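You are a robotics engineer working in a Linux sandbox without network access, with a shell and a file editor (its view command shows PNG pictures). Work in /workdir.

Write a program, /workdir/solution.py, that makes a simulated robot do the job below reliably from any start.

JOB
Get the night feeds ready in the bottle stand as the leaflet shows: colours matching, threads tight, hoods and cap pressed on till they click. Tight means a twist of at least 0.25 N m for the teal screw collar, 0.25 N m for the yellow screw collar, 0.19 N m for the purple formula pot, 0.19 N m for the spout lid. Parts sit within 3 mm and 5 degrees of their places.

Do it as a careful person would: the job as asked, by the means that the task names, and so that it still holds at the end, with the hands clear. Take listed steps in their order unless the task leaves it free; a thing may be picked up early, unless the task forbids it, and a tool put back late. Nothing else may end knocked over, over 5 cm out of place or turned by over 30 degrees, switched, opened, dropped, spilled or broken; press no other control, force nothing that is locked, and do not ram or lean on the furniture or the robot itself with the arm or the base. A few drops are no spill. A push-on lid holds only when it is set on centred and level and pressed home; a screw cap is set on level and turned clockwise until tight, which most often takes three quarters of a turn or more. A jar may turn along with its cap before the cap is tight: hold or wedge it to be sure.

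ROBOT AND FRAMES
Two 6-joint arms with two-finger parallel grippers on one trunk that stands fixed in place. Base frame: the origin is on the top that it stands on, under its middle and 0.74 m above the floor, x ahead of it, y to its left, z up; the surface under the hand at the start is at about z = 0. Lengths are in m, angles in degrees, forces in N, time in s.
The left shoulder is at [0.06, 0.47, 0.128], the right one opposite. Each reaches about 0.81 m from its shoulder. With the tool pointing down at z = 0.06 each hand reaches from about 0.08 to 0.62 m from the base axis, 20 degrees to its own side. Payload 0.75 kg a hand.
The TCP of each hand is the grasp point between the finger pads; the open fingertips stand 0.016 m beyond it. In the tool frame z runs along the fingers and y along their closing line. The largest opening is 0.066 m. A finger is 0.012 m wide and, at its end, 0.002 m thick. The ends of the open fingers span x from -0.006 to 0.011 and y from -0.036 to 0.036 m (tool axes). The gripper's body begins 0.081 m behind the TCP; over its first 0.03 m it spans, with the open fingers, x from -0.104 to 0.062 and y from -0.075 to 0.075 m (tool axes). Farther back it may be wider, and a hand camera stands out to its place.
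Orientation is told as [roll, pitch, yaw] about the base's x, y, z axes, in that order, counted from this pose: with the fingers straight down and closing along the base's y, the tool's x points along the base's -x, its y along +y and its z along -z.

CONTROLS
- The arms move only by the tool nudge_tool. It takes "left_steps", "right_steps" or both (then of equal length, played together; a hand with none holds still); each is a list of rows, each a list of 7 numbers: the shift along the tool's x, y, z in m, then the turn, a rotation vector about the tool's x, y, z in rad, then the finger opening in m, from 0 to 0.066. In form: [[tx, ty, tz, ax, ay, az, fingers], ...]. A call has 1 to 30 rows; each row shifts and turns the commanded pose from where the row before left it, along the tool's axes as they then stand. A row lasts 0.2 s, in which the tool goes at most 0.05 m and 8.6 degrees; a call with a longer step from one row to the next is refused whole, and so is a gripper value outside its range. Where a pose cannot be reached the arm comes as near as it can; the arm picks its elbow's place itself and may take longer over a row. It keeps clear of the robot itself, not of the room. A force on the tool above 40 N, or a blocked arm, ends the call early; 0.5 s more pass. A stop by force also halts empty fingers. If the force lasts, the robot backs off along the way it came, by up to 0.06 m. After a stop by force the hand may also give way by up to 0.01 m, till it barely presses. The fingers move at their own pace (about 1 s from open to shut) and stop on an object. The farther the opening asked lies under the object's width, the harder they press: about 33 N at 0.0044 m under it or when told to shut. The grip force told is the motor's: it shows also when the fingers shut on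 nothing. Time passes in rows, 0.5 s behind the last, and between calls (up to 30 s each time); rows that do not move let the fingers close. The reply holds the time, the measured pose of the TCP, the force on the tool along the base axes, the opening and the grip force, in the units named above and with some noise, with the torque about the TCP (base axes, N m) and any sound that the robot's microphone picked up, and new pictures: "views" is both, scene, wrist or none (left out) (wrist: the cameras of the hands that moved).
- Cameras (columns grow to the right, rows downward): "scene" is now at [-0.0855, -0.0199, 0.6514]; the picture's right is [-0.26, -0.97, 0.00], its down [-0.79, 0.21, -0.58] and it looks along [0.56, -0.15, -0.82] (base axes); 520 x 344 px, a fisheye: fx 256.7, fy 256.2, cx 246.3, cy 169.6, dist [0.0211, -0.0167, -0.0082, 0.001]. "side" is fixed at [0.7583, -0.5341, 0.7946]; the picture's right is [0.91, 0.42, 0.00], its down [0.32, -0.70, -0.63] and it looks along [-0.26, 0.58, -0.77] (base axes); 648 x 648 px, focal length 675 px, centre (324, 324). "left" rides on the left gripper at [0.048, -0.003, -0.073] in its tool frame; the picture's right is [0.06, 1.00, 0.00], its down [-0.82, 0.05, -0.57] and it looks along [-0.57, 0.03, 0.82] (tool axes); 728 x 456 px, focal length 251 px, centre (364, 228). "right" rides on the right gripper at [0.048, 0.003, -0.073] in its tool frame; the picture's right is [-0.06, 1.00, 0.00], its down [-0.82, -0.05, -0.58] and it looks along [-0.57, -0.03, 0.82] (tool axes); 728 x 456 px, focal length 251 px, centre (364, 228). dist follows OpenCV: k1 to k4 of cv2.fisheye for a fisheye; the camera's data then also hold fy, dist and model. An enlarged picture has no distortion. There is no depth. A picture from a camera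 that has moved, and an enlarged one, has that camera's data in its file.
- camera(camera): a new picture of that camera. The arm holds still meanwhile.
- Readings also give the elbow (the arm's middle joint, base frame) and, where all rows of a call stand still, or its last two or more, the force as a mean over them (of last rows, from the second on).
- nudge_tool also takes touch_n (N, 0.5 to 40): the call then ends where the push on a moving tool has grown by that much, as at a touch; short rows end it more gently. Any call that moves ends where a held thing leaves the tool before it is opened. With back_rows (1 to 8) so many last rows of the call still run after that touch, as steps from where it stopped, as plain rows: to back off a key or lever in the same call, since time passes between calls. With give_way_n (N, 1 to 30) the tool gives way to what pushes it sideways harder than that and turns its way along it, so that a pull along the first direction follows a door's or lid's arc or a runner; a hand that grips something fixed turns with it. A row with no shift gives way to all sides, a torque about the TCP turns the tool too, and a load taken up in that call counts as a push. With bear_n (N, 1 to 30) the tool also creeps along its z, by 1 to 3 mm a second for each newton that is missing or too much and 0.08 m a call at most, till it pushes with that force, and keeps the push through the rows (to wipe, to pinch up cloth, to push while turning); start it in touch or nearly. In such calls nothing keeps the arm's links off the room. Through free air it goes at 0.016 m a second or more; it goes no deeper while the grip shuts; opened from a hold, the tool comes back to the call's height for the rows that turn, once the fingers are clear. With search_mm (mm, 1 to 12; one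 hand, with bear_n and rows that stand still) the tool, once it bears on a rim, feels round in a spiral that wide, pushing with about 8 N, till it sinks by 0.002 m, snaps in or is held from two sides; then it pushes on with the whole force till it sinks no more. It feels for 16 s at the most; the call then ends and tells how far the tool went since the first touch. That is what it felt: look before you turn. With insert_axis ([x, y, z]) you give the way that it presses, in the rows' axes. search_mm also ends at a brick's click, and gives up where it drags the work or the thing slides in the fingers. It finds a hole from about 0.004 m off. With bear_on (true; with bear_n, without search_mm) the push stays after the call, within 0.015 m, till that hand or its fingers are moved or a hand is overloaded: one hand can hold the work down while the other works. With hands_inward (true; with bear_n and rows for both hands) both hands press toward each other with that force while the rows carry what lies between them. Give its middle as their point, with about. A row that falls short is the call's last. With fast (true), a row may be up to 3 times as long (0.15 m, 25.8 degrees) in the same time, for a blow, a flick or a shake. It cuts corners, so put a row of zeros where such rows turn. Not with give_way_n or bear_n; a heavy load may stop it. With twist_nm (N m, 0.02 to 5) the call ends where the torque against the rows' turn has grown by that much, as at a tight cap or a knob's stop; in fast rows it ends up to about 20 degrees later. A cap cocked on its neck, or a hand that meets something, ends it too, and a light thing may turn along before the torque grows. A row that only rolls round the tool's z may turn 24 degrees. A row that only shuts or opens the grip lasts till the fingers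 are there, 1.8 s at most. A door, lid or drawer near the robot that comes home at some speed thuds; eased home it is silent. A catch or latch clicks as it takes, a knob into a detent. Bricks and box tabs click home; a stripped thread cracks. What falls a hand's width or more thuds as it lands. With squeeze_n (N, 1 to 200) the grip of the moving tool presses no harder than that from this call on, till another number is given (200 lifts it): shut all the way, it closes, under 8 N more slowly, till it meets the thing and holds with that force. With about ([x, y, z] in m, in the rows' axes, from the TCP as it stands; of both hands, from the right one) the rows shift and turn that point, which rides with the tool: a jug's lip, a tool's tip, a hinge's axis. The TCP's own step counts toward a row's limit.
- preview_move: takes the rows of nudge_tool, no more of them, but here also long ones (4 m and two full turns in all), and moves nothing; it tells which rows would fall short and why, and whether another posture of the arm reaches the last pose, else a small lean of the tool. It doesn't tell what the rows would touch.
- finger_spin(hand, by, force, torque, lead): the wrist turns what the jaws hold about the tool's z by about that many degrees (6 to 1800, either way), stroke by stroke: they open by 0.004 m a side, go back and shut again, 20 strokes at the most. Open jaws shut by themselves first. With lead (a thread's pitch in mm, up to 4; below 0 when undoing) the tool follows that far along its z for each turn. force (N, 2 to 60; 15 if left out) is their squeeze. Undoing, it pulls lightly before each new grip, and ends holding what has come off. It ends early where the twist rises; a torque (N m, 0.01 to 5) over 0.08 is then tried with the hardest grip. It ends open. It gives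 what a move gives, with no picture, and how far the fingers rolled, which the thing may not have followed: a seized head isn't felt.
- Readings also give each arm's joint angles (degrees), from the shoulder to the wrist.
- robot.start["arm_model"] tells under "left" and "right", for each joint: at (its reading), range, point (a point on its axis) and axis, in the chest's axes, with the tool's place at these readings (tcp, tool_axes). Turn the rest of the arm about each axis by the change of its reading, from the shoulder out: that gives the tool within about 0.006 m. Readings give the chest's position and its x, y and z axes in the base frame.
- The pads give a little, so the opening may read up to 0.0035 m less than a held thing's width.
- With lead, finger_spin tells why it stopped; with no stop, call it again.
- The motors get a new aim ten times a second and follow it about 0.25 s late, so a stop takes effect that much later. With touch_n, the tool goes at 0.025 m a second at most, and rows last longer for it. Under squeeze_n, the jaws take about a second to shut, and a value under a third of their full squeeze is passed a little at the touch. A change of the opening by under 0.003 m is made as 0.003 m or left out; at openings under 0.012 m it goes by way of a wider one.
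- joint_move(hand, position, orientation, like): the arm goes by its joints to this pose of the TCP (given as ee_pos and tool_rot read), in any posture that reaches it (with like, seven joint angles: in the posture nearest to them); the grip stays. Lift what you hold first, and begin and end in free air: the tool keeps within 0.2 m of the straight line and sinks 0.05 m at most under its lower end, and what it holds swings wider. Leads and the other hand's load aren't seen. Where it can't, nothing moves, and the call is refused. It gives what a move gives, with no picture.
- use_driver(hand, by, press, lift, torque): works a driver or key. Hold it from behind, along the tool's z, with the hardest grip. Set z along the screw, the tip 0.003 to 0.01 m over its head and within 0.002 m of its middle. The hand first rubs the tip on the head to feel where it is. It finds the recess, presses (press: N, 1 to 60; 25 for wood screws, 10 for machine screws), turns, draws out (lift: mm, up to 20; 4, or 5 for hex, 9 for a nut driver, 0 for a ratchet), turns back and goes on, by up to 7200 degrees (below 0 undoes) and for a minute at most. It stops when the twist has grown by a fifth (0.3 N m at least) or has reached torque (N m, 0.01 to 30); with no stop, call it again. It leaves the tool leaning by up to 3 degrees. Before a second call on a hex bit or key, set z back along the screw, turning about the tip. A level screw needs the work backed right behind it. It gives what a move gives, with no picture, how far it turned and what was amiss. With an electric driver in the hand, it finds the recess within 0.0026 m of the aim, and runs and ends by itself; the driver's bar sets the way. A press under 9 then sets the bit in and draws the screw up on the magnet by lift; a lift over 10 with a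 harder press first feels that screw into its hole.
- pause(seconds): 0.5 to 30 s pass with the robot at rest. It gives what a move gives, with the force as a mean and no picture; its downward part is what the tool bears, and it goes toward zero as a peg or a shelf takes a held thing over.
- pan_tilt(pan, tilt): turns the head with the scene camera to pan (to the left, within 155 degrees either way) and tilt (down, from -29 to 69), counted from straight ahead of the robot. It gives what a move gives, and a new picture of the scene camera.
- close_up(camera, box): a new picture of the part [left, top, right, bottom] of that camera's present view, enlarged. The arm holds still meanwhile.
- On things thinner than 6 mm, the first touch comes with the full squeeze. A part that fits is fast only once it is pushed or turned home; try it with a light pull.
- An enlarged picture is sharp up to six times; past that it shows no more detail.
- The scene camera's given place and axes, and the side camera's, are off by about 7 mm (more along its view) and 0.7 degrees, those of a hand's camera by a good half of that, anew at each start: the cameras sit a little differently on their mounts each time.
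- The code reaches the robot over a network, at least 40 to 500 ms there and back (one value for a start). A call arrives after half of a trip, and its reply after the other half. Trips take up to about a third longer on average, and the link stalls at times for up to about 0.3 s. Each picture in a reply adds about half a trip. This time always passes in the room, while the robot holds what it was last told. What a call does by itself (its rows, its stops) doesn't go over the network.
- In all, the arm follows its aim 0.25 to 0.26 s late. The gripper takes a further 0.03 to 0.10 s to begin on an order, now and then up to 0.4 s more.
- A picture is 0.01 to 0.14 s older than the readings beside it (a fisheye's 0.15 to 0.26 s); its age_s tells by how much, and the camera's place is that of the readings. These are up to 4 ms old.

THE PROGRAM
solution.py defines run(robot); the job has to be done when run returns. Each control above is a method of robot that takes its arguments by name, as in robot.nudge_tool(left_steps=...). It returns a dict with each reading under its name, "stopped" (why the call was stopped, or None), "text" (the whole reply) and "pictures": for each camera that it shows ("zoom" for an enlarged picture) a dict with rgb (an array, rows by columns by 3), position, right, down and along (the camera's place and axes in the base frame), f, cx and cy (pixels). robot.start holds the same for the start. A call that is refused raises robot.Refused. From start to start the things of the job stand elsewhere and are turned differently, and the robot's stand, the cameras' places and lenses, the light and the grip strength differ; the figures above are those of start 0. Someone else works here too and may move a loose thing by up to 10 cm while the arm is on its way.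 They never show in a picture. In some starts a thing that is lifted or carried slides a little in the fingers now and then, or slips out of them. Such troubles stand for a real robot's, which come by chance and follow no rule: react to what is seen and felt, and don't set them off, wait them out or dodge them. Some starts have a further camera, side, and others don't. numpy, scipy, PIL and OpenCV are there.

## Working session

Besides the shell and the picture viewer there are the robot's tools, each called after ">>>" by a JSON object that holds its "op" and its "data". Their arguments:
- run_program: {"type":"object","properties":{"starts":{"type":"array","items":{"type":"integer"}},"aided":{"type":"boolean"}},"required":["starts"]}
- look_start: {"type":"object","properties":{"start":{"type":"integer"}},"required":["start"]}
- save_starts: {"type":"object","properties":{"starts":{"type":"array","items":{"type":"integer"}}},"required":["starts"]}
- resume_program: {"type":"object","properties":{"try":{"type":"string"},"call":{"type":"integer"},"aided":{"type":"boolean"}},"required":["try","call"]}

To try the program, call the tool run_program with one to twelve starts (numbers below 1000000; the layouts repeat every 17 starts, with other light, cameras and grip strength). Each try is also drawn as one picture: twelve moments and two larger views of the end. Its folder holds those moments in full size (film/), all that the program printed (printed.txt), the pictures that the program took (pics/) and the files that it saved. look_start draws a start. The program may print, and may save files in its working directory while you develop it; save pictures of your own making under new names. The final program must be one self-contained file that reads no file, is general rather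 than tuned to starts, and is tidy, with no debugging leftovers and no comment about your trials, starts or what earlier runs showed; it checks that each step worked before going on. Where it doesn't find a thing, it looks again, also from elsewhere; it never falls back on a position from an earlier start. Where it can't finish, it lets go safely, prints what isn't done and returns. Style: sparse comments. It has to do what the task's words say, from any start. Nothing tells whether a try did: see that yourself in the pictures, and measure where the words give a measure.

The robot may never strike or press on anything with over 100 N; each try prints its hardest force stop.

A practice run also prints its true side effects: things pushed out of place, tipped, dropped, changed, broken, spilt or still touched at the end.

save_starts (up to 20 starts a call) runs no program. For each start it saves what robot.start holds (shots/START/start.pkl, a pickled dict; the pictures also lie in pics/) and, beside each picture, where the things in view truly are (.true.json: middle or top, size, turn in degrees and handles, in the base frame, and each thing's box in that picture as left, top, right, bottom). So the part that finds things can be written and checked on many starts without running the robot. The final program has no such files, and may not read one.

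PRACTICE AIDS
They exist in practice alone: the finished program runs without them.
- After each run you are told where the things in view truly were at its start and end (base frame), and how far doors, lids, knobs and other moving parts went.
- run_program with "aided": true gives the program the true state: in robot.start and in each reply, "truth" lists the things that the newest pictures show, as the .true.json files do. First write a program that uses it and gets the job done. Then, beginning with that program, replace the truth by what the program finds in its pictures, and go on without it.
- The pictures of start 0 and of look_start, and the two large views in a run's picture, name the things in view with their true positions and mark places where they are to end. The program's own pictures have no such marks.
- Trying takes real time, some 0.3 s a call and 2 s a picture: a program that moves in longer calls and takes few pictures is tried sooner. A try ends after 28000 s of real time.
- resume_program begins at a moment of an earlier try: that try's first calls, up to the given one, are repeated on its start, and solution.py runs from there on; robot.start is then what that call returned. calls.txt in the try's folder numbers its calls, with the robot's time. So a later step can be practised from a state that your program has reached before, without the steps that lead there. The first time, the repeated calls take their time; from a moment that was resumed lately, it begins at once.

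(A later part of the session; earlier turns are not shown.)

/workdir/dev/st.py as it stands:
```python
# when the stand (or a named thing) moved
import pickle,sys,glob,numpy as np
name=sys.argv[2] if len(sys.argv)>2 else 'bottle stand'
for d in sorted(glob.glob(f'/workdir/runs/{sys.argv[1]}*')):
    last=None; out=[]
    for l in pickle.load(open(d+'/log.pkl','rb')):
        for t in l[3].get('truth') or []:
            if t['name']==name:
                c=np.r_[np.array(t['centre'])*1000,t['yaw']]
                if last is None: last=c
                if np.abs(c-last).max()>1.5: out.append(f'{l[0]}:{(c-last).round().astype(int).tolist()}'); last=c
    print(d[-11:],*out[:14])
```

```bash
cd /workdir; wc -l src/*; ls runs | tail -8
```

```text
   167 src/a_geometry.py
   138 src/b_shapes.py
   269 src/c_vision.py
   392 src/d_world.py
   285 src/e_arm.py
   201 src/f_plan.py
   424 src/g_hands.py
   140 src/h_job.py
  2016 total
029_start34
029_start35
029_start39
029_start43
030_start39
030_start44
030_start48
030_start49
```

```bash
cd /workdir/dev; cat build.sh; cat sum.sh; cat n.sh; ./n.sh 030_start48 800 830 200 60
```

```text
#!/bin/bash
# build.sh final | [RESUME="run label"] build.sh extra1.py extra2.py ...
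cd /workdir; if [ "$1" = final ]; then cat src/[a-z]_*.py > solution.py; else (cat src/[a-z]_*.py dev/rec.py; for f in "$@"; do cat dev/$f; done) > solution.py; fi
if [ -n "$RESUME" ]; then python - $RESUME <<'P'
import sys,pickle,base64
l=sys.argv[2]
st=(int(l)-1,pickle.load(open(f'runs/{sys.argv[1]}/est.pkl','rb'))[int(l)]) if l.isdigit() else pickle.load(open(f'runs/{sys.argv[1]}/states.pkl','rb'))[l]
open('solution.py','a').write(f"\nSTATE={base64.b64encode(pickle.dumps(st))!r}\n"); print('resume at call',st[0])
P
fi
cat src/[a-z]_*.py > dev/sol.py; cat src/[a-z]_*.py dev/rec.py > dev/solrec.py; python -m py_compile solution.py && rm -rf __pycache__ && wc -l solution.py
#!/bin/bash
# short digest of runs: sum.sh 026
for d in /workdir/runs/$1*; do echo "== $(basename $d)"; grep -h "SETBACK\|RECOVERED\|SITS\|TEXT\|PLAN\|SCREW\|Error" $d/notes.txt | sed -E 's/^ *([0-9]+) +[0-9.]+ +/\1 /; s/  +/ /g; s/ seats .*//; s/TEXT None \[.heard: (.*).\]/<\1>/; s/^([0-9]+) PLAN [a-z]+ ([a-z ]+) (l|r)[a-z]+ /\1:\2 \3/; s/^[0-9]+ SITS [a-z ]+/=/; s/^[0-9]+ SCREW [a-z ]+/SCREW /; s/[(]'"'"'(l|r)[a-z]+'"'"', /\1/g; s/\.0$//' | cut -c1-150 | paste -sd'|' ; done
#!/bin/bash
# n.sh RUN from to [width]: notes between two call numbers, without trims
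awk -v a=$2 -v b=$3 '$1>=a && $1<=b' /workdir/runs/$1/notes.txt | grep -v " trim \|SNAP" | sed -E 's/^ *([0-9]+) +[0-9.]+ +/\1 /; s/  +/ /g' | cut -c1-${4:-130} | head -${5:-60}
801 look pot s0.79/122 t0.0 true[377, 31, 21] err[2.3 -11.4 0.1] T0 y130 | ring s0.84/59 t0.4 [510.4 36.5 22.2] 
802 glide 30.6 left [0.4 -0.8 -0.4] f [-4.8 4.7 2.7]
803 look pot s0.80/173 t0.0 true[377, 31, 21] err[2.3 -11.6 0.2] T0 y130 | ring s0.84/47 t0.4 [510.4 36.5 22.1] 
804 glide 31.1 left [0.9 0.3 0.8] f [-5.7 5.6 3.0]
805 look pot s0.78/267 t0.0 true[377, 31, 21] err[2.1 -11.8 0.2] T0 y130 | ring UNSEEN s0.84/47 t0.4 [510.4 36.5 22.1] 
806 grip 0.043 {'squeeze_n': 25} 0.0512 22.5
807 glide 30.0 left [0.7 0.9 1.5] f [0.9 0.2 -5.3]
808 look pot s0.80/213 t0.9 true[376, 29, 50] err[2.5 -11.5 0.1] T0 y129 | ring UNSEEN s0.84/47 t0.4 [510.4 36.5 22.1] 
812 look pot s0.77/182 t0.4 true[506, 51, 62] err[3.6 -13.1 -0.1] T0 y-134 | ring s0.78/93 t0.4 [510.4 36.5 22.1] 
815 glide 5.8 left [-0.0 -0.5 0.4] f [0.3 -0.4 2.7]
816 look pot s0.76/178 t0.6 true[507, 50, 57] err[3.3 -13.0 0.3] T1 y-133 | ring s0.80/95 t0.3 [510.4 36.5 22.1] 
817 watch pot UNSEEN s0.00/5 t0.6 true[507, 50, 57] err[3.3 -13.1 0.3] T1 y-133 | ring UNSEEN s0.00/0 t0.3 [510.4 36.5 22.1] 
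818 glide 9.4 left [-0.4 -0.2 -2.8] f [-0.9 2.8 4.5]
819 look pot s0.77/144 t0.6 true[507, 50, 50] err[3.3 -13.1 0.5] T0 y-134 | ring s0.84/69 t0.3 [510.4 36.5 22.1] 
820 stroke 1 off [-1.3 1.4 -16.3] f [2.5 -3.1 4.0] 0.02 -0.01 0.0512
821 look pot s0.84/121 t1.4 true[504, 52, 34] err[3.7 -13.5 0.3] T2 y-133 | ring s0.79/116 t0.3 [509.0 37.4 22.1] 
823 look pot s0.70/165 t0.0 true[504, 52, 33] err[3.7 -14.0 0.5] T0 y-132 | ring s0.76/113 t0.3 [509.2 37.4 22.2] 
824 glide 60.1 left [0.5 -0.0 0.1] f [6.1 -9.4 -3.1]
825 look pot s0.77/63 t0.0 true[504, 52, 33] err[3.7 -14.2 0.4] T0 y-132 | ring s0.78/72 t0.4 [509.3 37.4 22.2] 
825 SITS pink base pot [-1.6 0.4 0.0] 0.4
825 PLAN pink base pot left 50 w54 15.0
828 look pot s0.79/63 t0.0 true[504, 52, 33] err[3.6 -14.2 0.3] T0 y-132 
829 glide 29.2 left [0.7 -2.0 2.4] f [-6.1 8.8 1.5]
830 look pot s0.75/81 t0.0 true[504, 52, 33] err[3.7 -14.3 0.3] T0 y-132 
```

```bash
cd /workdir; cat src/g_hands.py
```

```text
# ---------------------------------------------------------------- handling

SQUEEZE = {"teat": 3, "vent": 15, "hood": 13}
HARDEST = 200
FREE_TURN, MOST_TURN, TWIST_MARGIN = 670 * DEG, 1200 * DEG, 0.13
BENCH = np.array([0.39, 0.01, 0.0])

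# Left arm poses (x, y, z, azimuth, tilt) from which its camera overlooks its half of the table.
HOME = (0.36, 0.55, 0.28, 15, 10)
LOOKOUTS = [(0.37, 0.34, 0.22, -22, 0), (0.45, 0.20, 0.24, -50, 30), (0.44, 0.10, 0.26, -70, 25),
            (0.52, 0.32, 0.22, -10, 20)]


class Hands:
    def __init__(self, robot, world):
        self.world, self.head = world, Head(robot, world)
        self.arms = [Arm(robot, world, hand) for hand in ("left", "right")]
        self.arms[0].other, self.arms[1].other = self.arms[::-1]
        self.planner = Planner(world, self.arms)

    def travel(self, arm, q):
        arm.resync()
        gap = arm.gap if arm.held else max(arm.gap, arm.opening)
        for margin in (0.022, 0.013, 0.006):
            path = self.planner.route(arm, q, gap, margin)
            if path is not None:
                return arm.follow(path, 0.11 if arm.held else 0.16)
        raise Setback(f"the {arm.hand} arm has no clear way")

    def park(self, arm):
        if np.abs(arm.q - arm.posture(*HOME)).max() > 5 * DEG:
            self.travel(arm, arm.posture(*HOME))

    def watch(self, thing):
        """A look from the head, which sees what a hand hides from its own camera."""
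        picture = Picture(self.head.zoom(self.world.where(thing)[:3, 3], 13 * DEG), self.head)
        for arm in self.arms:
            arm.cover(picture)
        self.world.observe(picture)

    def survey(self):
        pictures = self.head.survey()
        self.world.find(pictures)
        for picture in pictures:
            self.world.map_table(picture)

    def look_round(self, wanted):
        """Looks from the head, and then from the hands while they are uncalibrated or a wanted thing is astray."""
        for arm in self.arms:
            self.park(arm)
        self.survey()
        for arm in self.arms[::-1]:
            for lookout in LOOKOUTS:
                if arm.outlooks < 2 or set(wanted) & set(self.world.astray()):
                    self.travel(arm, arm.posture(*lookout))
                    arm.outlooks += arm.outlooks > 0 or arm.calibrate()
                    self.world.find([arm.shoot()])
            self.park(arm)

    @staticmethod
    def settle(arm, T, point, across, up, tries=4):
        """Brings the tool to T, so that the point is right within these distances."""
        slack = np.array([across, across, up, 1.5 * DEG, 1.5 * DEG, 4 * DEG])
        carried = apply(inv(arm.tool()), point[None])
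        for _ in range(tries):
            point = apply(arm.tool(), carried)[0]
            if norm(arm.miss(T, point, slack)) < 1.2:
                break
            arm.trim_to(T, point, 0.6 * slack)

    def rise_for(self, thing, T):
        """How far a thing at T must go up to be clear of what it sits in or on."""
        tower = [part for part, _ in self.world.tower(thing)]
        tops = [self.world.where(t)[2, 3] + t.shape.height for t in self.world.column(T) if t not in tower]
        return max(max(tops, default=0) - T[2, 3] + 0.012, 0.03)

    def in_sight(self, thing):
        return any(part.seen for part, _ in self.world.tower(thing.root()))

    def miss(self, thing, picture):
        thing.root().missed = True
        self.world.find([picture])
        raise Setback(f"the {thing.name} is not where it was")

    def approach(self, arm, thing, grasp, spin):
        """Puts the open fingers round the thing."""
        def target():
            return spun(self.world.where(thing), spin) @ grasp.T

        arm.opening, arm.grasp = grasp.opening, grasp
        self.travel(arm, arm.solve(along(target(), -BACK_OFF)))
        picture = arm.look()
        if not self.in_sight(thing):
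            self.miss(thing, picture)
        arm.glide(along(target(), -0.5 * BACK_OFF), 0.06)
        picture = arm.look()
        if not self.in_sight(thing) and thing.missed:
            self.miss(thing, picture)
        play = np.clip((grasp.opening - grasp.width) / 5, 1.6 * MM, 2.5 * MM)
        self.settle(arm, along(target(), -0.5 * BACK_OFF), arm.tool()[:3, 3], play, 4 * MM, 3)
        arm.glide(target())
        picture = arm.look()
        if norm((target() - arm.tool())[:3, 3]) > 12 * MM or thing.missed and not self.in_sight(thing):
            self.miss(thing, picture)
        self.settle(arm, target(), arm.tool()[:3, 3], 1.5 * MM, 1.3 * MM)

    @staticmethod
    def close_on(arm, thing, force):
        width = arm.grasp.width
        arm.grip(0.0 if force == HARDEST else max(width - 11 * MM, 0), squeeze_n=force)
        if not arm.grasp.least < arm.gap < width + 3.5 * MM:
            raise Setback(f"the fingers did not close on the {thing.name}")

    def off_centre(self, arm, thing):
        """How far the thing's axis lies from the middle between the fingers, in the tool frame."""
        T = inv(arm.tool()) @ self.world.where(thing)
        return (T[:3, 3] + T[:3, 2] * ((FINGERTIP - T[:3, 3]) @ T[:3, 2])) * [0, 1, 0]

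    def take(self, arm, thing, force):
        self.close_on(arm, thing, force)
        T = moved(inv(arm.tool()) @ self.world.where(thing), -self.off_centre(arm, thing))
        self.world.put(thing, T, 0, arm)
        self.world.loosen(thing, 0.5 * MM, 0.5 * MM, DEG)
        arm.held, arm.laden, thing.seat = thing, False, None

    def pick(self, arm, thing, grasp, spin):
        rise = self.rise_for(thing, self.world.where(thing))
        self.approach(arm, thing, grasp, spin)
        self.take(arm, thing, SQUEEZE.get(thing.kind, 25))
        arm.glide(moved(arm.tool(), UP * rise), 0.05)
        arm.laden = True
        self.check_hold(arm)

    def check_hold(self, arm):
        """Sees that the thing is still in the fingers, and how far it has slid in them."""
        thing = arm.held
        self.world.loosen(thing, 0.3 * MM, 0.3 * MM, 0.7 * DEG)
        picture = arm.look()
        if arm.gap < arm.grasp.least:
            arm.lose()
            raise Setback(f"the {thing.name} slipped out")
        if not self.in_sight(thing):
            self.world.loosen(thing, 3 * MM, 4 * MM, 8 * DEG)
            self.world.observe(picture)

    def bring(self, arm, goal):
        """The tool's pose that has the held thing at the goal, turned as little as can be."""
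        return spun_like(goal, self.world.where(arm.held)) @ inv(arm.held.T)

    def let_go(self, arm):
        """The hand rises as it opens, since fingertips that bear on the thing would drag it aside."""
        self.world.detach(arm.held, 1.5 * MM)
        arm.held, arm.opening = None, arm.grasp.opening
        arm.follow(arm.line(moved(arm.tool(), UP * 1.5 * MM)), 0.03, rest=4)

    def withdraw(self, arm, thing):
        """Backs off with the open fingers clear of the thing, which a touch would drag along."""
        arm.look()
        centred = arm.tool() @ pose(p=np.clip(self.off_centre(arm, thing), -6 * MM, 6 * MM))
        self.settle(arm, centred, arm.tool()[:3, 3], (arm.gap - arm.grasp.width) / 5, 5 * MM, 2)
        arm.glide(along(centred, -BACK_OFF), 0.06)
        self.world.rock_back(self.world.where(thing))
        arm.look()

    def lower(self, arm, spin, place):
        """Carries the held thing over its place, a seat or a pose on the table, and sets it down."""
        thing, world = arm.held, self.world
        seated = isinstance(place, Thing)

        def goal(height=0.0):
            return moved(self.goal(thing, place), UP * height)

        def settle(height, across, up, tries=4):
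            self.settle(arm, self.bring(arm, goal(height)), world.where(thing)[:3, 3], across, up, tries)

        def off():
            """How far the thing is above its place, and how far beside it."""
            shift = (world.where(thing) - goal())[:3, 3]
            return np.array([shift[2], seated * norm(shift[:2])])

        rise = self.rise_for(thing, goal())
        tool = spun(goal(rise), spin) @ arm.grasp.T
        self.travel(arm, arm.solve(spun_like(goal(rise), tool @ thing.T) @ inv(thing.T)))
        self.check_hold(arm)
        if seated and place.root().missed and not any(other.seen for other in world.column(goal())
                                                      if not other.gripped()):
            raise Setback(f"the {place.name} is not where it was")
        settle(rise, 2.5 * MM, 3 * MM)
        rim = seated * (thing.touch - thing.rest)
        for _ in range(5):
            arm.glide(self.bring(arm, goal(rim + 5 * MM)))
            self.check_hold(arm)
            if seated:
                self.watch(thing)
            settle(rim + 5 * MM, 0.8 * MM, 2.5 * MM, 6)
            for depth in [rim - 5 * MM] * (rim > 9 * MM) + [-2 * MM]:
                arm.glide(self.bring(arm, goal(depth)), 0.025)
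                if off()[0] > depth + 2.5 * MM:
                    break
            before = math.inf
            while True:
                if seated and place.kind != "ring":
                    world.loosen(place.root(), 0.7 * MM, 0, 0.1 * DEG)
                self.check_hold(arm)
                above, beside = off()
                if above < 3 * MM and above + beside < (3 if before == math.inf else 4.5) * MM:
                    return
                if above > before - 2 * MM:
                    break
                before, down = above, self.bring(arm, goal(max(above - 8 * MM, 0)))
                arm.follow([arm.solve(down)], 0.025, wrench=np.r_[-3 * UP, 0, 0, 0])
        raise Setback(f"the {thing.name} does not go down")

    def goal(self, thing, place):
        return along(self.world.where(place), thing.rest) if isinstance(place, Thing) else place

    def free_spots(self, thing, near):
        """Places on the bare table, those that are roomy and near first."""
        spots = np.mgrid[0.36:0.441:0.02, -0.3:0.301:0.02, 0:1].reshape(3, -1).T
        disc = np.mgrid[-0.05:0.051:0.005, -0.05:0.051:0.005, 0:1].reshape(3, -1).T
        disc = disc[norm(disc) < (thing.shape.bound if thing.kind == "vent" else thing.shape.radius) + 8 * MM]
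        bare = self.world.bare(spots[:, None] + disc).mean(1)
        others = np.array([self.world.where(t)[:3, 3] for t in self.world.known() if t.root() is not thing])
        room = np.minimum(cdist(spots[:, :2], others[:, :2]).min(1), 0.13)
        return spots[np.argsort(5 * norm(spots - near) - 2 * bare - 10 * room)]

    def stops(self, thing, side):
        """Poses for setting the thing down: first where both arms reach, then more to one side."""
        for near in (BENCH, BENCH + [0, math.copysign(0.2, side), 0]):
            spot = self.free_spots(thing, near)[0] - UP * TRAY_FLOOR
            yield [moved(rest, spot - [1, 1, 0] * (rest[:3, :3] @ thing.shape.middle))
                   for rest in thing.rests(False)[thing.kind == "vent"::2]]

    def plan(self, thing, place):
        """The first leg on the way to the place: merit, arm, grasp, spins, and where it ends."""
        grasps, T = self.planner.grasps(thing), self.world.where(thing)

        def tables(T):
            return [self.planner.table(arm, thing, T, grasps, self.rise_for(thing, T)) for arm in self.arms]

        def legs(firsts, lasts):
            for arm, first, last in zip(self.arms, firsts, lasts):
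                merit = np.minimum(first.max(1), last.max(1)) + 0.3 * (first.max(1) + last.max(1))
                merit += [grasp.merit for grasp in grasps]
                i = merit.argmax()
                yield merit[i], arm, grasps[i], SPINS[first[i].argmax()], SPINS[last[i].argmax()]

        picks, places = tables(T), tables(self.goal(thing, place))
        plans = [leg + (place,) for leg in legs(picks, places)]
        for rests in self.stops(thing, T[1, 3]):
            for rest in rests if max(plan[0] for plan in plans) < 11 else []:
                stops = tables(rest)
                onward = max(leg[0] for leg in legs(stops, places))
                plans += [(0.8 * min(leg[0], onward) + 0.1 * (leg[0] + onward) - 4,) + leg[1:] + (rest,)
                          for leg in legs(picks, stops)]
        return max(plans, key=lambda plan: plan[0])

    def shift(self, thing, arm, grasp, first, last, place):
        self.park(arm.other)
        self.pick(arm, thing, grasp, first)
        self.lower(arm, last, place)
        self.let_go(arm)
        self.withdraw(arm, thing)

    def make_room(self, thing):
        """Puts the nearest loose part that can be gripped aside."""
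        def distance(other):
            return norm((self.world.where(other) - self.world.where(thing))[:3, 3])

        for other in sorted(self.world.known(), key=distance):
            if other.below and not (other is thing or other.holder or other.seat) and distance(other) < 0.15:
                _, aside = self.stops(other, self.world.where(other)[1, 3])
                merit, *leg = self.plan(other, aside[0])
                if merit > -np.inf:
                    self.shift(other, *leg)
                    return

    def carry(self, thing, place):
        """Takes the thing to its place, by way of the table if need be."""
        for _ in range(4):
            merit, *leg = self.plan(thing, place)
            if merit == -np.inf:
                self.make_room(thing)
                raise Setback(f"the {thing.name} cannot be gripped where it lies")
            self.shift(thing, *leg)
            if leg[-1] is place:
                return
        raise Setback(f"the {thing.name} cannot be brought to its place")

    def seat(self, thing, seat):
        self.carry(thing, seat)
        self.sitting = inv(self.world.where(seat)) @ self.world.where(thing)
        if max(part.seen for part, _ in self.world.tower(thing)) < 0.6 or not self.world.sits(thing, seat):
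            thing.missed = True
            self.world.loosen(thing, 2 * MM, 2 * MM, 4 * DEG)
            raise Setback(f"the {thing.name} does not sit on the {seat.name}")
        self.world.attach(thing, seat)

    def bench(self, jar, cap):
        """A place on the table where one hand can hold the jar while the other turns the cap."""
        def merit(spot):
            return self.planner.pairing(jar, pose(p=spot), cap, pose(p=spot + UP * cap.rest))[0]

        return pose(p=max(self.free_spots(jar, BENCH)[:6], key=merit))

    def wind(self, arm, holder, cap, swing, free, twist):
        """One stroke, in steps after which both hands feel the twist; past the free angle they
        are small. Gives the angle turned and whether the twist was reached."""
        start, axis = arm.tool(), self.world.where(cap)[:3, 3]
        angle, felt, strained = 0.0, 0.0, 0
        while angle < swing - DEG and felt < twist and strained < 12:
            step = min(DEG * (1.7 if felt > 0.2 else 4 if angle > free else 15), swing - angle)
            holder.read(arm.follow(arm.arc(start, axis, -angle, -angle - step, PITCH), 0.1, rest=1,
                                   wrench=np.r_[-4 * UP, 0, 0, 0]))
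            now = min(arm.twist(axis), -holder.twist(axis))
            angle, felt, strained = angle + step, max(felt, now), strained + (now > 0.2)
        arm.follow([arm.q], 0.03)
        return -offset(arm.tool() @ inv(start))[5], felt >= twist

    def screw(self, cap, jar, tight):
        """One hand holds the jar; the other turns the cap, stroke by stroke, till it stalls.
        A rubbing finger feels the same, so it has to stall again at once under a fresh grip."""
        world, stalls = self.world, 0
        _, holding, turning, swing = self.planner.pairing(jar, world.where(jar), cap, world.where(cap))
        if holding is None:
            self.make_room(jar)
            raise Setback(f"there is no room to turn the {cap.name}")
        (holder, *hold), (arm, grasp, spin) = holding, turning
        heading = spun_like(pose(), spun(world.where(cap), spin))

        def target():
            return moved(heading, world.where(cap)[:3, 3] + UP * stalls * 1.5 * MM) @ grasp.T

        self.park(arm)
        self.approach(holder, jar, *hold)
        self.take(holder, jar, HARDEST)
        holder.follow([holder.q], 0.03, wrench=np.r_[-3 * UP, 0, 0, 0])
        holder.look()
        self.approach(arm, cap, grasp, spin)
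        cap.turned %= MOST_TURN
        while True:
            self.close_on(arm, cap, HARDEST)
            free = -1 if stalls else FREE_TURN - cap.turned
            turned, stalled = self.wind(arm, holder, cap, swing, free, tight + TWIST_MARGIN)
            holder.read(arm.grip(OPEN))
            cap.turned += turned
            cap.T = pose(p=UP * max(cap.T[2, 3] - PITCH * turned / math.tau, cap.home))
            world.loosen(cap, 0, 0.7 * MM, 0)
            stalls = stalled * (1 + stalls * (turned < 25 * DEG))
            if stalls == 2 or cap.turned > MOST_TURN:
                break
            holder.read(arm.follow(arm.arc(target(), world.where(cap)[:3, 3], -turned, 0), 0.14))
            arm.look()
            self.settle(arm, target(), arm.tool()[:3, 3], 1.8 * MM, 1.4 * MM, 3)
        self.withdraw(arm, cap)
        self.let_go(holder)
        self.withdraw(holder, jar)
        if stalls < 2 or cap.T[2, 3] > cap.home + 2 * MM:
            raise Setback(f"the {cap.name} does not screw home")
        for part, _ in world.tower(jar)[1:]:
            part.fast = True

    def press(self, cap):
        """Presses a cap down with the shut fingers, harder and harder, till it clicks."""
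        pokes = [Poke(cap.shape.height + 5 * MM, angle * DEG) for angle in range(20, 56, 5)]
        merits = np.array([self.planner.table(arm, cap, self.world.where(cap), pokes, 0) for arm in self.arms])
        merits += np.array([poke.merit for poke in pokes])[:, None]
        if merits.max() == -np.inf:
            raise Setback(f"there is no room to press the {cap.name}")
        i, j, k = np.unravel_index(merits.argmax(), merits.shape)
        arm, cap.fast = self.arms[i], any(arm.clicked for arm in self.arms)
        if cap.fast:
            return
        self.park(arm.other)
        self.approach(arm, cap, pokes[j], SPINS[k])
        over = spun(self.world.where(cap), SPINS[k]) @ pokes[j].T
        for force in (4, 10, 16, 22, 28, 33):
            if not arm.clicked:
                arm.follow(arm.line(moved(over, -UP * 6 * MM)), 0.02, rest=3, wrench=np.r_[-force * UP, 0, 0, 0])
        cap.fast = arm.clicked
        arm.follow([arm.q], 0.03)
        arm.glide(moved(over, UP * 0.02))
        self.world.loosen(cap, 0, MM, 0)
        arm.look()
        if not cap.fast:
            raise Setback(f"the {cap.name} does not click")

    def back_away(self, arm):
        """Takes the hand, with what it holds, the clearest short way out of where it is."""
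        T, gap = arm.tool(), max(arm.gap, arm.opening)
        ways = [arm.line(moved(T, BACK_OFF * unit(up * UP - back * T[:3, 2])))
                for back, up in ([(0, 1)] if arm.held else [(1, 0), (1, 0.5), (0, 1)])]
        ways = [way for way in ways if leeway(way).min() > -6 * DEG]
        if ways and self.planner.clearance(arm, arm.q[None], gap, laden=bool(arm.held))[0] < 0.025:
            arm.follow(max(ways, key=lambda way: self.planner.clearance(arm, way, gap).mean()), 0.04)

    def free_hands(self):
        """Leaves both hands empty: what one holds in the air is first set down on the table."""
        for arm in sorted(self.arms, key=lambda arm: arm.held is not None):
            thing, arm.trim = arm.held, 0.3 * arm.trim
            if thing and arm.laden:
                self.back_away(arm)
                options = [(self.planner.table(arm, thing, rest, [arm.grasp], 0.03)[0], rest)
                           for rests in self.stops(thing, arm.sign) for rest in rests]
                merits, rest = max(options, key=lambda option: option[0].max())
                self.lower(arm, SPINS[merits.argmax()], rest)
            if thing:
                self.let_go(arm)
                self.withdraw(arm, thing)
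            elif arm.grasp and arm.opening < arm.grasp.opening:
                arm.grip(min(max(arm.grasp.opening, arm.gap + 8 * MM), OPEN))
            self.back_away(arm)

    def abandon(self, arm):
        """The last resort: straight down with the held thing till it touches, and the fingers open."""
        if arm.held:
            with suppress(Setback):
                arm.glide(moved(arm.tool(), -UP * self.world.where(arm.held)[2, 3]), 0.025, touch_n=8)
        with suppress(Setback):
            if arm.held:
                self.let_go(arm)
            self.back_away(arm)
```

```bash
cd /workdir; cat src/h_job.py; cat dev/m.py; grep -n truth dev/rec.py | cut -c1-160; grep -n truth src/*
```

```text
# ---------------------------------------------------------------- the job

PARTS = {"ring": "teal pink yellow", "bottle": "teal yellow", "vent": "blue blue", "teat": "cream cream",
         "collar": "teal yellow", "hood": "teal yellow", "base pot": "pink", "top pot": "purple",
         "lid": "white", "cap": "orange", "peg": "grey grey"}
TIGHT = {"collar": 0.25, "top pot": 0.19, "lid": 0.19}
ATTEMPTS = 5

# The steps of the leaflet. Two hands have no room at the rings, so for its threads each jar is
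# lifted out to a bench on the table, and then put back.
STEPS = [("teal", "start"), ("yellow", "start"), ("teal", "vent"), ("yellow", "vent"),
         ("teal", "teat"), ("yellow", "teat"), ("yellow", "bench"), ("yellow", "collar"), ("yellow", "ring"),
         ("teal", "bench"), ("teal", "collar"), ("teal", "ring"), ("teal", "hood"), ("yellow", "hood"),
         ("pink", "start"), ("pink", "bench"), ("pink", "top pot"), ("pink", "lid"), ("pink", "ring"),
         ("pink", "cap")]


class Job:
    def __init__(self, robot):
        self.world = World()
        self.hands = Hands(robot, self.world)
        things = [Thing(self.world, kind, colour) for kind, colours in PARTS.items() for colour in colours.split()]
        self.jars = {thing.colour: thing for thing in things if thing.below == "ring"}
        self.started, self.benches, self.failures = set(), {}, dict.fromkeys(STEPS, 0)

    def part(self, jar, kind):
        """The part of this kind that sits on the jar."""
        return next((part for part, _ in self.world.tower(jar) if part.kind == kind), None)

    def options(self, jar, kind):
        """The things that could serve as this part of the jar."""
        if self.part(jar, kind):
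            return [self.part(jar, kind)]
        return [thing for thing in self.world.things if thing.kind == kind and thing.holder is None
                and (thing.colour == jar.colour or kind in UNMATCHED)]

    def done(self, colour, kind):
        jar = self.jars[colour]
        if kind in ("start", "ring"):
            return jar.seat is not None or kind == "start" and jar in self.started
        if kind == "bench":
            return self.done(colour, "lid" if colour == "pink" else "collar") or self.at_bench(jar)
        part = self.part(jar, kind)
        return part is not None and (part.fast or kind in ("vent", "teat"))

    def next_step(self):
        """The first step that is still to do; a jar that has been given up only goes to its ring."""
        given_up = set()
        for step in STEPS:
            if (step[0] not in given_up or step[1] == "ring") and not self.done(*step):
                if self.failures[step] < ATTEMPTS:
                    return step
                if step[1] != "start":
                    given_up.add(step[0])
        return None

    def needs(self, colour, kind):
        jar = self.jars[colour]
        kind = {"start": "ring", "bench": "top pot" if colour == "pink" else "collar"}.get(kind, kind)
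        return [jar] + self.options(jar, kind)

    def at_bench(self, jar):
        if jar not in self.benches:
            return False
        T = inv(self.benches[jar]) @ self.world.where(jar)
        return norm(T[:3, 3]) < 0.015 and tilt_of(T) < 10 * DEG

    def choose(self, parts, seat):
        """Of two like parts the one to use now, so that the other is also easy to fit."""
        seats = [other for other in self.world.known() if parts[0].fits(other) and other is not seat
                 and other.root().below == "ring" and not self.part(other, parts[0].kind)]

        def merit(part):
            pairs = [(part, seat)] + list(zip([other for other in parts if other is not part], seats))
            return sum(weight * max(self.hands.plan(*pair)[0], -20) for weight, pair in zip((1.2, 1), pairs))

        return max(parts, key=merit) if len(parts) > 1 else parts[0]

    def do(self, colour, kind):
        jar, *options = self.needs(colour, kind)
        found = [thing for thing in options if thing.T is not None]
        if jar.T is None or not found:
            raise Setback(f"the {(options[0] if jar.T is not None else jar).name} is not in sight")
        if kind in ("start", "ring"):
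            self.hands.seat(jar, found[0])
            self.started.add(jar)
            return
        if kind == "bench":
            self.benches[jar] = self.hands.bench(jar, found[0])
            self.hands.carry(jar, self.benches[jar])
            if not self.at_bench(jar):
                raise Setback(f"the {jar.name} does not stand where it was put")
            return
        if not self.part(jar, kind):
            seat = self.part(jar, found[0].below)
            for arm in self.hands.arms:
                arm.clicked = False
            self.hands.seat(self.choose([thing for thing in found if not thing.missed] or found, seat), seat)
        if kind in TIGHT:
            self.hands.screw(self.part(jar, kind), jar, TIGHT[kind])
        elif kind in ("hood", "cap"):
            self.hands.press(self.part(jar, kind))

    def recover(self, wanted):
        for _ in range(ATTEMPTS):
            try:
                self.hands.free_hands()
                self.hands.look_round(wanted)
                return
            except Setback as setback:
                print(f"While starting afresh, {setback}.")
        for arm in self.hands.arms:
            self.hands.abandon(arm)

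    def work(self):
        self.recover(self.world.things)
        while step := self.next_step():
            self.hands.planner.whim = 0.7 * self.failures[step]
            wanted = self.needs(*step)
            try:
                self.do(*step)
            except Setback as setback:
                print(f"{setback}; looking again.".capitalize())
                self.failures[step] += 1
                self.recover(wanted)
            if self.next_step() is None:
                self.recover([])

    def report(self):
        undone = [f"{kind} for the {self.jars[colour].name}" for colour, kind in STEPS
                  if kind not in ("start", "bench") and not self.done(colour, kind)]
        print("Not done: " + ", ".join(undone) + "." if undone else "The night feeds are ready.")


def run(robot):
    job = Job(robot)
    job.work()
    job.report()
def main(robot):
    do,recover=Job.do,Job.recover; skip=[bool(STATE)]
    def do2(s,*step):
        snap(f"{step[0]}-{step[1].replace(' ','')}-{s.failures[step]}",s)
        try: do(s,*step)
        except Setback as e: note('SETBACK',step,e); raise
    def rec2(s,w):
        if skip and skip.pop(): return
        snap(f'rec{REC.n}',s); recover(s,w)
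        note('RECOVERED astray',[t.name for t in s.world.astray()],'seats',[(t.name,t.seat.name) for t in s.world.known() if t.seat and not t.fast]); note('   ',report(s.world,[t for t in w if t.T is not None]))
    Job.do,Job.recover=do2,rec2
    if STATE:
        job=restore(); job.failures={s:job.failures.get(s,0) for s in STEPS}; job.hands.head.whole=None
        for t in job.world.things: t.below,t.touch,t.rest,t.home=SEATS.get(t.kind,(None,0,0,0))
        if FIRST: FIRST(job)
    else: job=Job(robot)
    job.work(); job.report()
FIRST=None
6:        s.r=robot; s.start=robot.start; s.Refused=robot.Refused; s.log=[]; s.n=0; s.states={}; s.truth=[]; s.t=0; s.est={}
19:            if r.get('pictures'): s.truth=r.get('truth') or []
46:    c=[x for x in REC.truth if x['name']==TRUE.get(t.name)]
```

```bash
cd /workdir/dev; python st.py 030_start48 | cut -c1-200; python v.py 030_start48 819 821 2>&1 | tail -2; ./n.sh 030_start48 812 823 220 20; grep -n " trim " ../runs/030_start48/notes.txt | awk '$2>=812 && $2<=823' | cut -c1-160
```

```text
030_start48 820:[-4, 1, 0, 1]
812 look pot s0.77/182 t0.4 true[506, 51, 62] err[3.6 -13.1 -0.1] T0 y-134 | ring s0.78/93 t0.4 [510.4 36.5 22.1] 
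815 glide 5.8 left [-0.0 -0.5 0.4] f [0.3 -0.4 2.7]
816 look pot s0.76/178 t0.6 true[507, 50, 57] err[3.3 -13.0 0.3] T1 y-133 | ring s0.80/95 t0.3 [510.4 36.5 22.1] 
817 watch pot UNSEEN s0.00/5 t0.6 true[507, 50, 57] err[3.3 -13.1 0.3] T1 y-133 | ring UNSEEN s0.00/0 t0.3 [510.4 36.5 22.1] 
818 glide 9.4 left [-0.4 -0.2 -2.8] f [-0.9 2.8 4.5]
819 look pot s0.77/144 t0.6 true[507, 50, 50] err[3.3 -13.1 0.5] T0 y-134 | ring s0.84/69 t0.3 [510.4 36.5 22.1] 
820 stroke 1 off [-1.3 1.4 -16.3] f [2.5 -3.1 4.0] 0.02 -0.01 0.0512
821 look pot s0.84/121 t1.4 true[504, 52, 34] err[3.7 -13.5 0.3] T2 y-133 | ring s0.79/116 t0.3 [509.0 37.4 22.1] 
823 look pot s0.70/165 t0.0 true[504, 52, 33] err[3.7 -14.0 0.5] T0 y-132 | ring s0.76/113 t0.3 [509.2 37.4 22.2] 
681: 813 1434.2   trim [0.8 -1.4 3.0] [-0.2 0.1 -0.0] -> [1.7 -2.2 4.0] [-0.4 -0.4 -0.2] [ 0  0 -1 -1  1  1]
682: 814 1435.7   trim [1.7 -2.2 4.0] [-0.4 -0.4 -0.2] -> [0.9 -0.6 1.3] [0.0 -0.3 -0.4] [ 0  0 -1 -1  1  1]
```

View /workdir/dev/m.png

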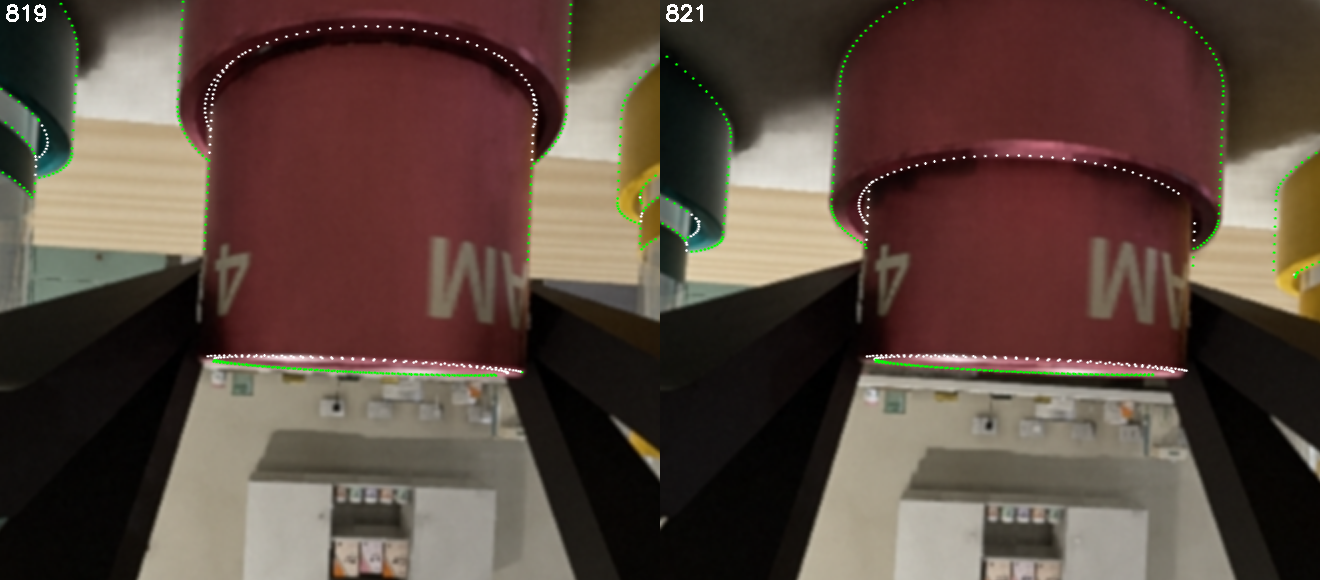

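```bash
cd /workdir/dev; ./n.sh 030_start39 150 215 150 60 | grep -v "watch" | cut -c1-140
```

```text
150 look teat s0.54/106 t1.4 true[543, -45, 164] err[10.5 -1.0 0.1] T1 y-3 | vent s0.86/45 t0.2 true[543, -45, 85] err[10.2 -1.3 -0.8] T0 y-
151 glide 14.4 left [0.2 -0.7 0.6] f [15.4 11.6 2.2]
152 look teat s0.52/105 t1.1 true[543, -45, 149] err[9.8 -0.5 -0.3] T2 y-3 | vent s0.86/40 t0.1 true[543, -45, 85] err[10.2 -1.3 -0.8] T0 y-
156 glide 10.1 left [2.0 -0.5 4.4] f [-0.7 -0.9 2.2]
157 glide 3.3 left [-0.8 0.6 -1.7] f [13.2 12.4 1.6]
158 look teat s0.74/111 t0.4 true[544, -47, 136] err[10.0 0.0 -1.4] T3 y-3 | vent s0.67/30 t0.3 true[544, -46, 85] err[9.2 -0.6 -0.8] T0 y-1
160 look teat s0.80/107 t0.8 true[544, -46, 134] err[9.6 -0.9 -0.5] T0 y-2 | vent UNSEEN s0.43/35 t0.2 true[543, -46, 85] err[10.2 -0.7 -0.8
161 glide 60.0 left [-0.6 0.6 -0.1] f [12.3 11.0 2.5]
162 look teat s0.82/66 t0.7 true[544, -46, 134] err[9.8 -1.0 -0.4] T0 y-2 | vent UNSEEN s0.13/18 t0.2 true[543, -46, 85] err[10.3 -0.7 -0.8]
162 SITS cream teat [0.0 -0.4 69.9] 0.7
162 PLAN cream teat right 55 w31 13.0
165 look teat s0.84/98 t0.0 true[506, -252, 24] err[8.8 -0.2 0.0] T0 y4 | vent UNSEEN s0.00/0 t0.1 true[521, 125, 85] err[11.5 -1.2 -1.0] T0
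166 glide 29.7 left [-0.0 -0.4 0.3] f [0.5 1.2 3.2]
167 look teat s0.84/120 t0.1 true[506, -252, 24] err[8.8 -0.2 0.1] T0 y4 | vent UNSEEN s0.00/0 t0.1 true[521, 125, 85] err[11.5 -1.2 -1.0] T
168 glide 30.1 left [1.7 0.2 1.0] f [-5.9 -5.0 3.0]
169 look teat s0.77/146 t0.1 true[506, -252, 24] err[8.9 -0.2 -0.0] T0 y4 | vent UNSEEN s0.00/0 t0.1 true[521, 125, 85] err[11.5 -1.2 -1.0] 
171 grip 0.0198 {'squeeze_n': 3} 0.0284 9.8
172 glide 30.0 left [-0.3 0.3 0.3] f [-0.9 -0.5 -5.8]
173 look teat s0.60/101 t1.9 true[507, -252, 53] err[8.0 0.7 -0.2] T0 y4 | vent UNSEEN s0.00/0 t0.1 true[521, 125, 85] err[11.5 -1.2 -1.0] T
176 look teat s0.65/103 t5.9 true[522, 121, 147] err[11.1 -0.6 -1.6] T6 y99 | vent s0.85/57 t0.1 true[522, 125, 85] err[10.4 -1.1 -1.1] T0 y
181 glide 14.9 left [0.4 3.7 5.1] f [0.3 -0.5 1.7]
182 look teat s0.62/104 t6.0 true[520, 119, 146] err[11.7 0.4 -2.5] T7 y101 | vent s0.84/38 t0.2 true[522, 125, 85] err[10.4 -1.0 -1.1] T0 y
190 glide 2.4 left [6.0 3.2 4.6] f [0.7 1.3 2.0]
191 glide 7.3 left [4.8 4.8 -2.5] f [-0.5 0.4 5.6]
192 look teat s0.76/109 t6.0 true[514, 118, 137] err[13.1 1.8 -1.7] T6 y104 | vent s0.85/33 t0.1 true[519, 120, 86] err[11.9 2.4 -2.3] T4 y-
193 stroke 3 off [-0.7 -1.2 -0.1] f [-2.0 0.1 7.4] 0.02 -0.07 0.0307
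194 look teat s0.78/108 t6.0 true[513, 116, 136] err[12.5 2.6 -0.5] T7 y107 | vent s0.79/33 t0.4 true[518, 120, 86] err[11.7 1.5 -2.4] T5 y-
195 glide 14.5 left [5.7 11.9 -0.3] f [8.8 9.9 -1.6]
196 look teat s0.77/109 t6.3 true[511, 108, 150] err[12.0 1.4 -0.4] T8 y110 | vent s0.79/38 t1.5 true[523, 124, 85] err[9.9 -1.1 -1.0] T0 y-
204 glide 23.2 left [8.8 18.0 6.7] f [-1.6 -2.8 3.5]
205 glide 20.0 left [7.8 16.3 0.6] f [-1.0 -0.6 4.9]
206 look teat UNSEEN s0.48/112 t5.4 true[510, 98, 127] err[14.8 8.4 4.5] T51 y122 | vent UNSEEN s0.00/0 t1.1 true[524, 127, 85] err[9.5 -2.5
207 stroke 3 off [-60.5 -75.6 -44.4] f [-5.1 -6.8 0.4] 0.0 0.06 0.0262
208 look teat s0.57/100 t5.7 true[450, 19, 82] err[9.7 9.1 4.2] T42 y119 | vent s0.78/35 t0.8 true[523, 124, 85] err[10.6 -0.6 -0.9] T0 y-16
209 stroke 4 off [2.3 0.7 -1.2] f [-1.7 -1.1 0.2] -0.02 -0.1 0.026
210 look teat s0.62/98 t4.0 true[452, 20, 81] err[9.4 9.7 3.6] T42 y124 | vent s0.85/29 t0.6 true[523, 124, 85] err[10.5 -1.4 -0.8] T0 y-165
211 glide 134.7 left [75.0 95.4 36.5] f [3.9 4.7 -3.3]
212 look teat s0.52/98 t3.6 true[450, 18, 109] err[8.7 10.3 3.5] T44 y130 | vent UNSEEN s0.83/11 t0.6 true[523, 124, 85] err[10.5 -1.4 -0.9]
```

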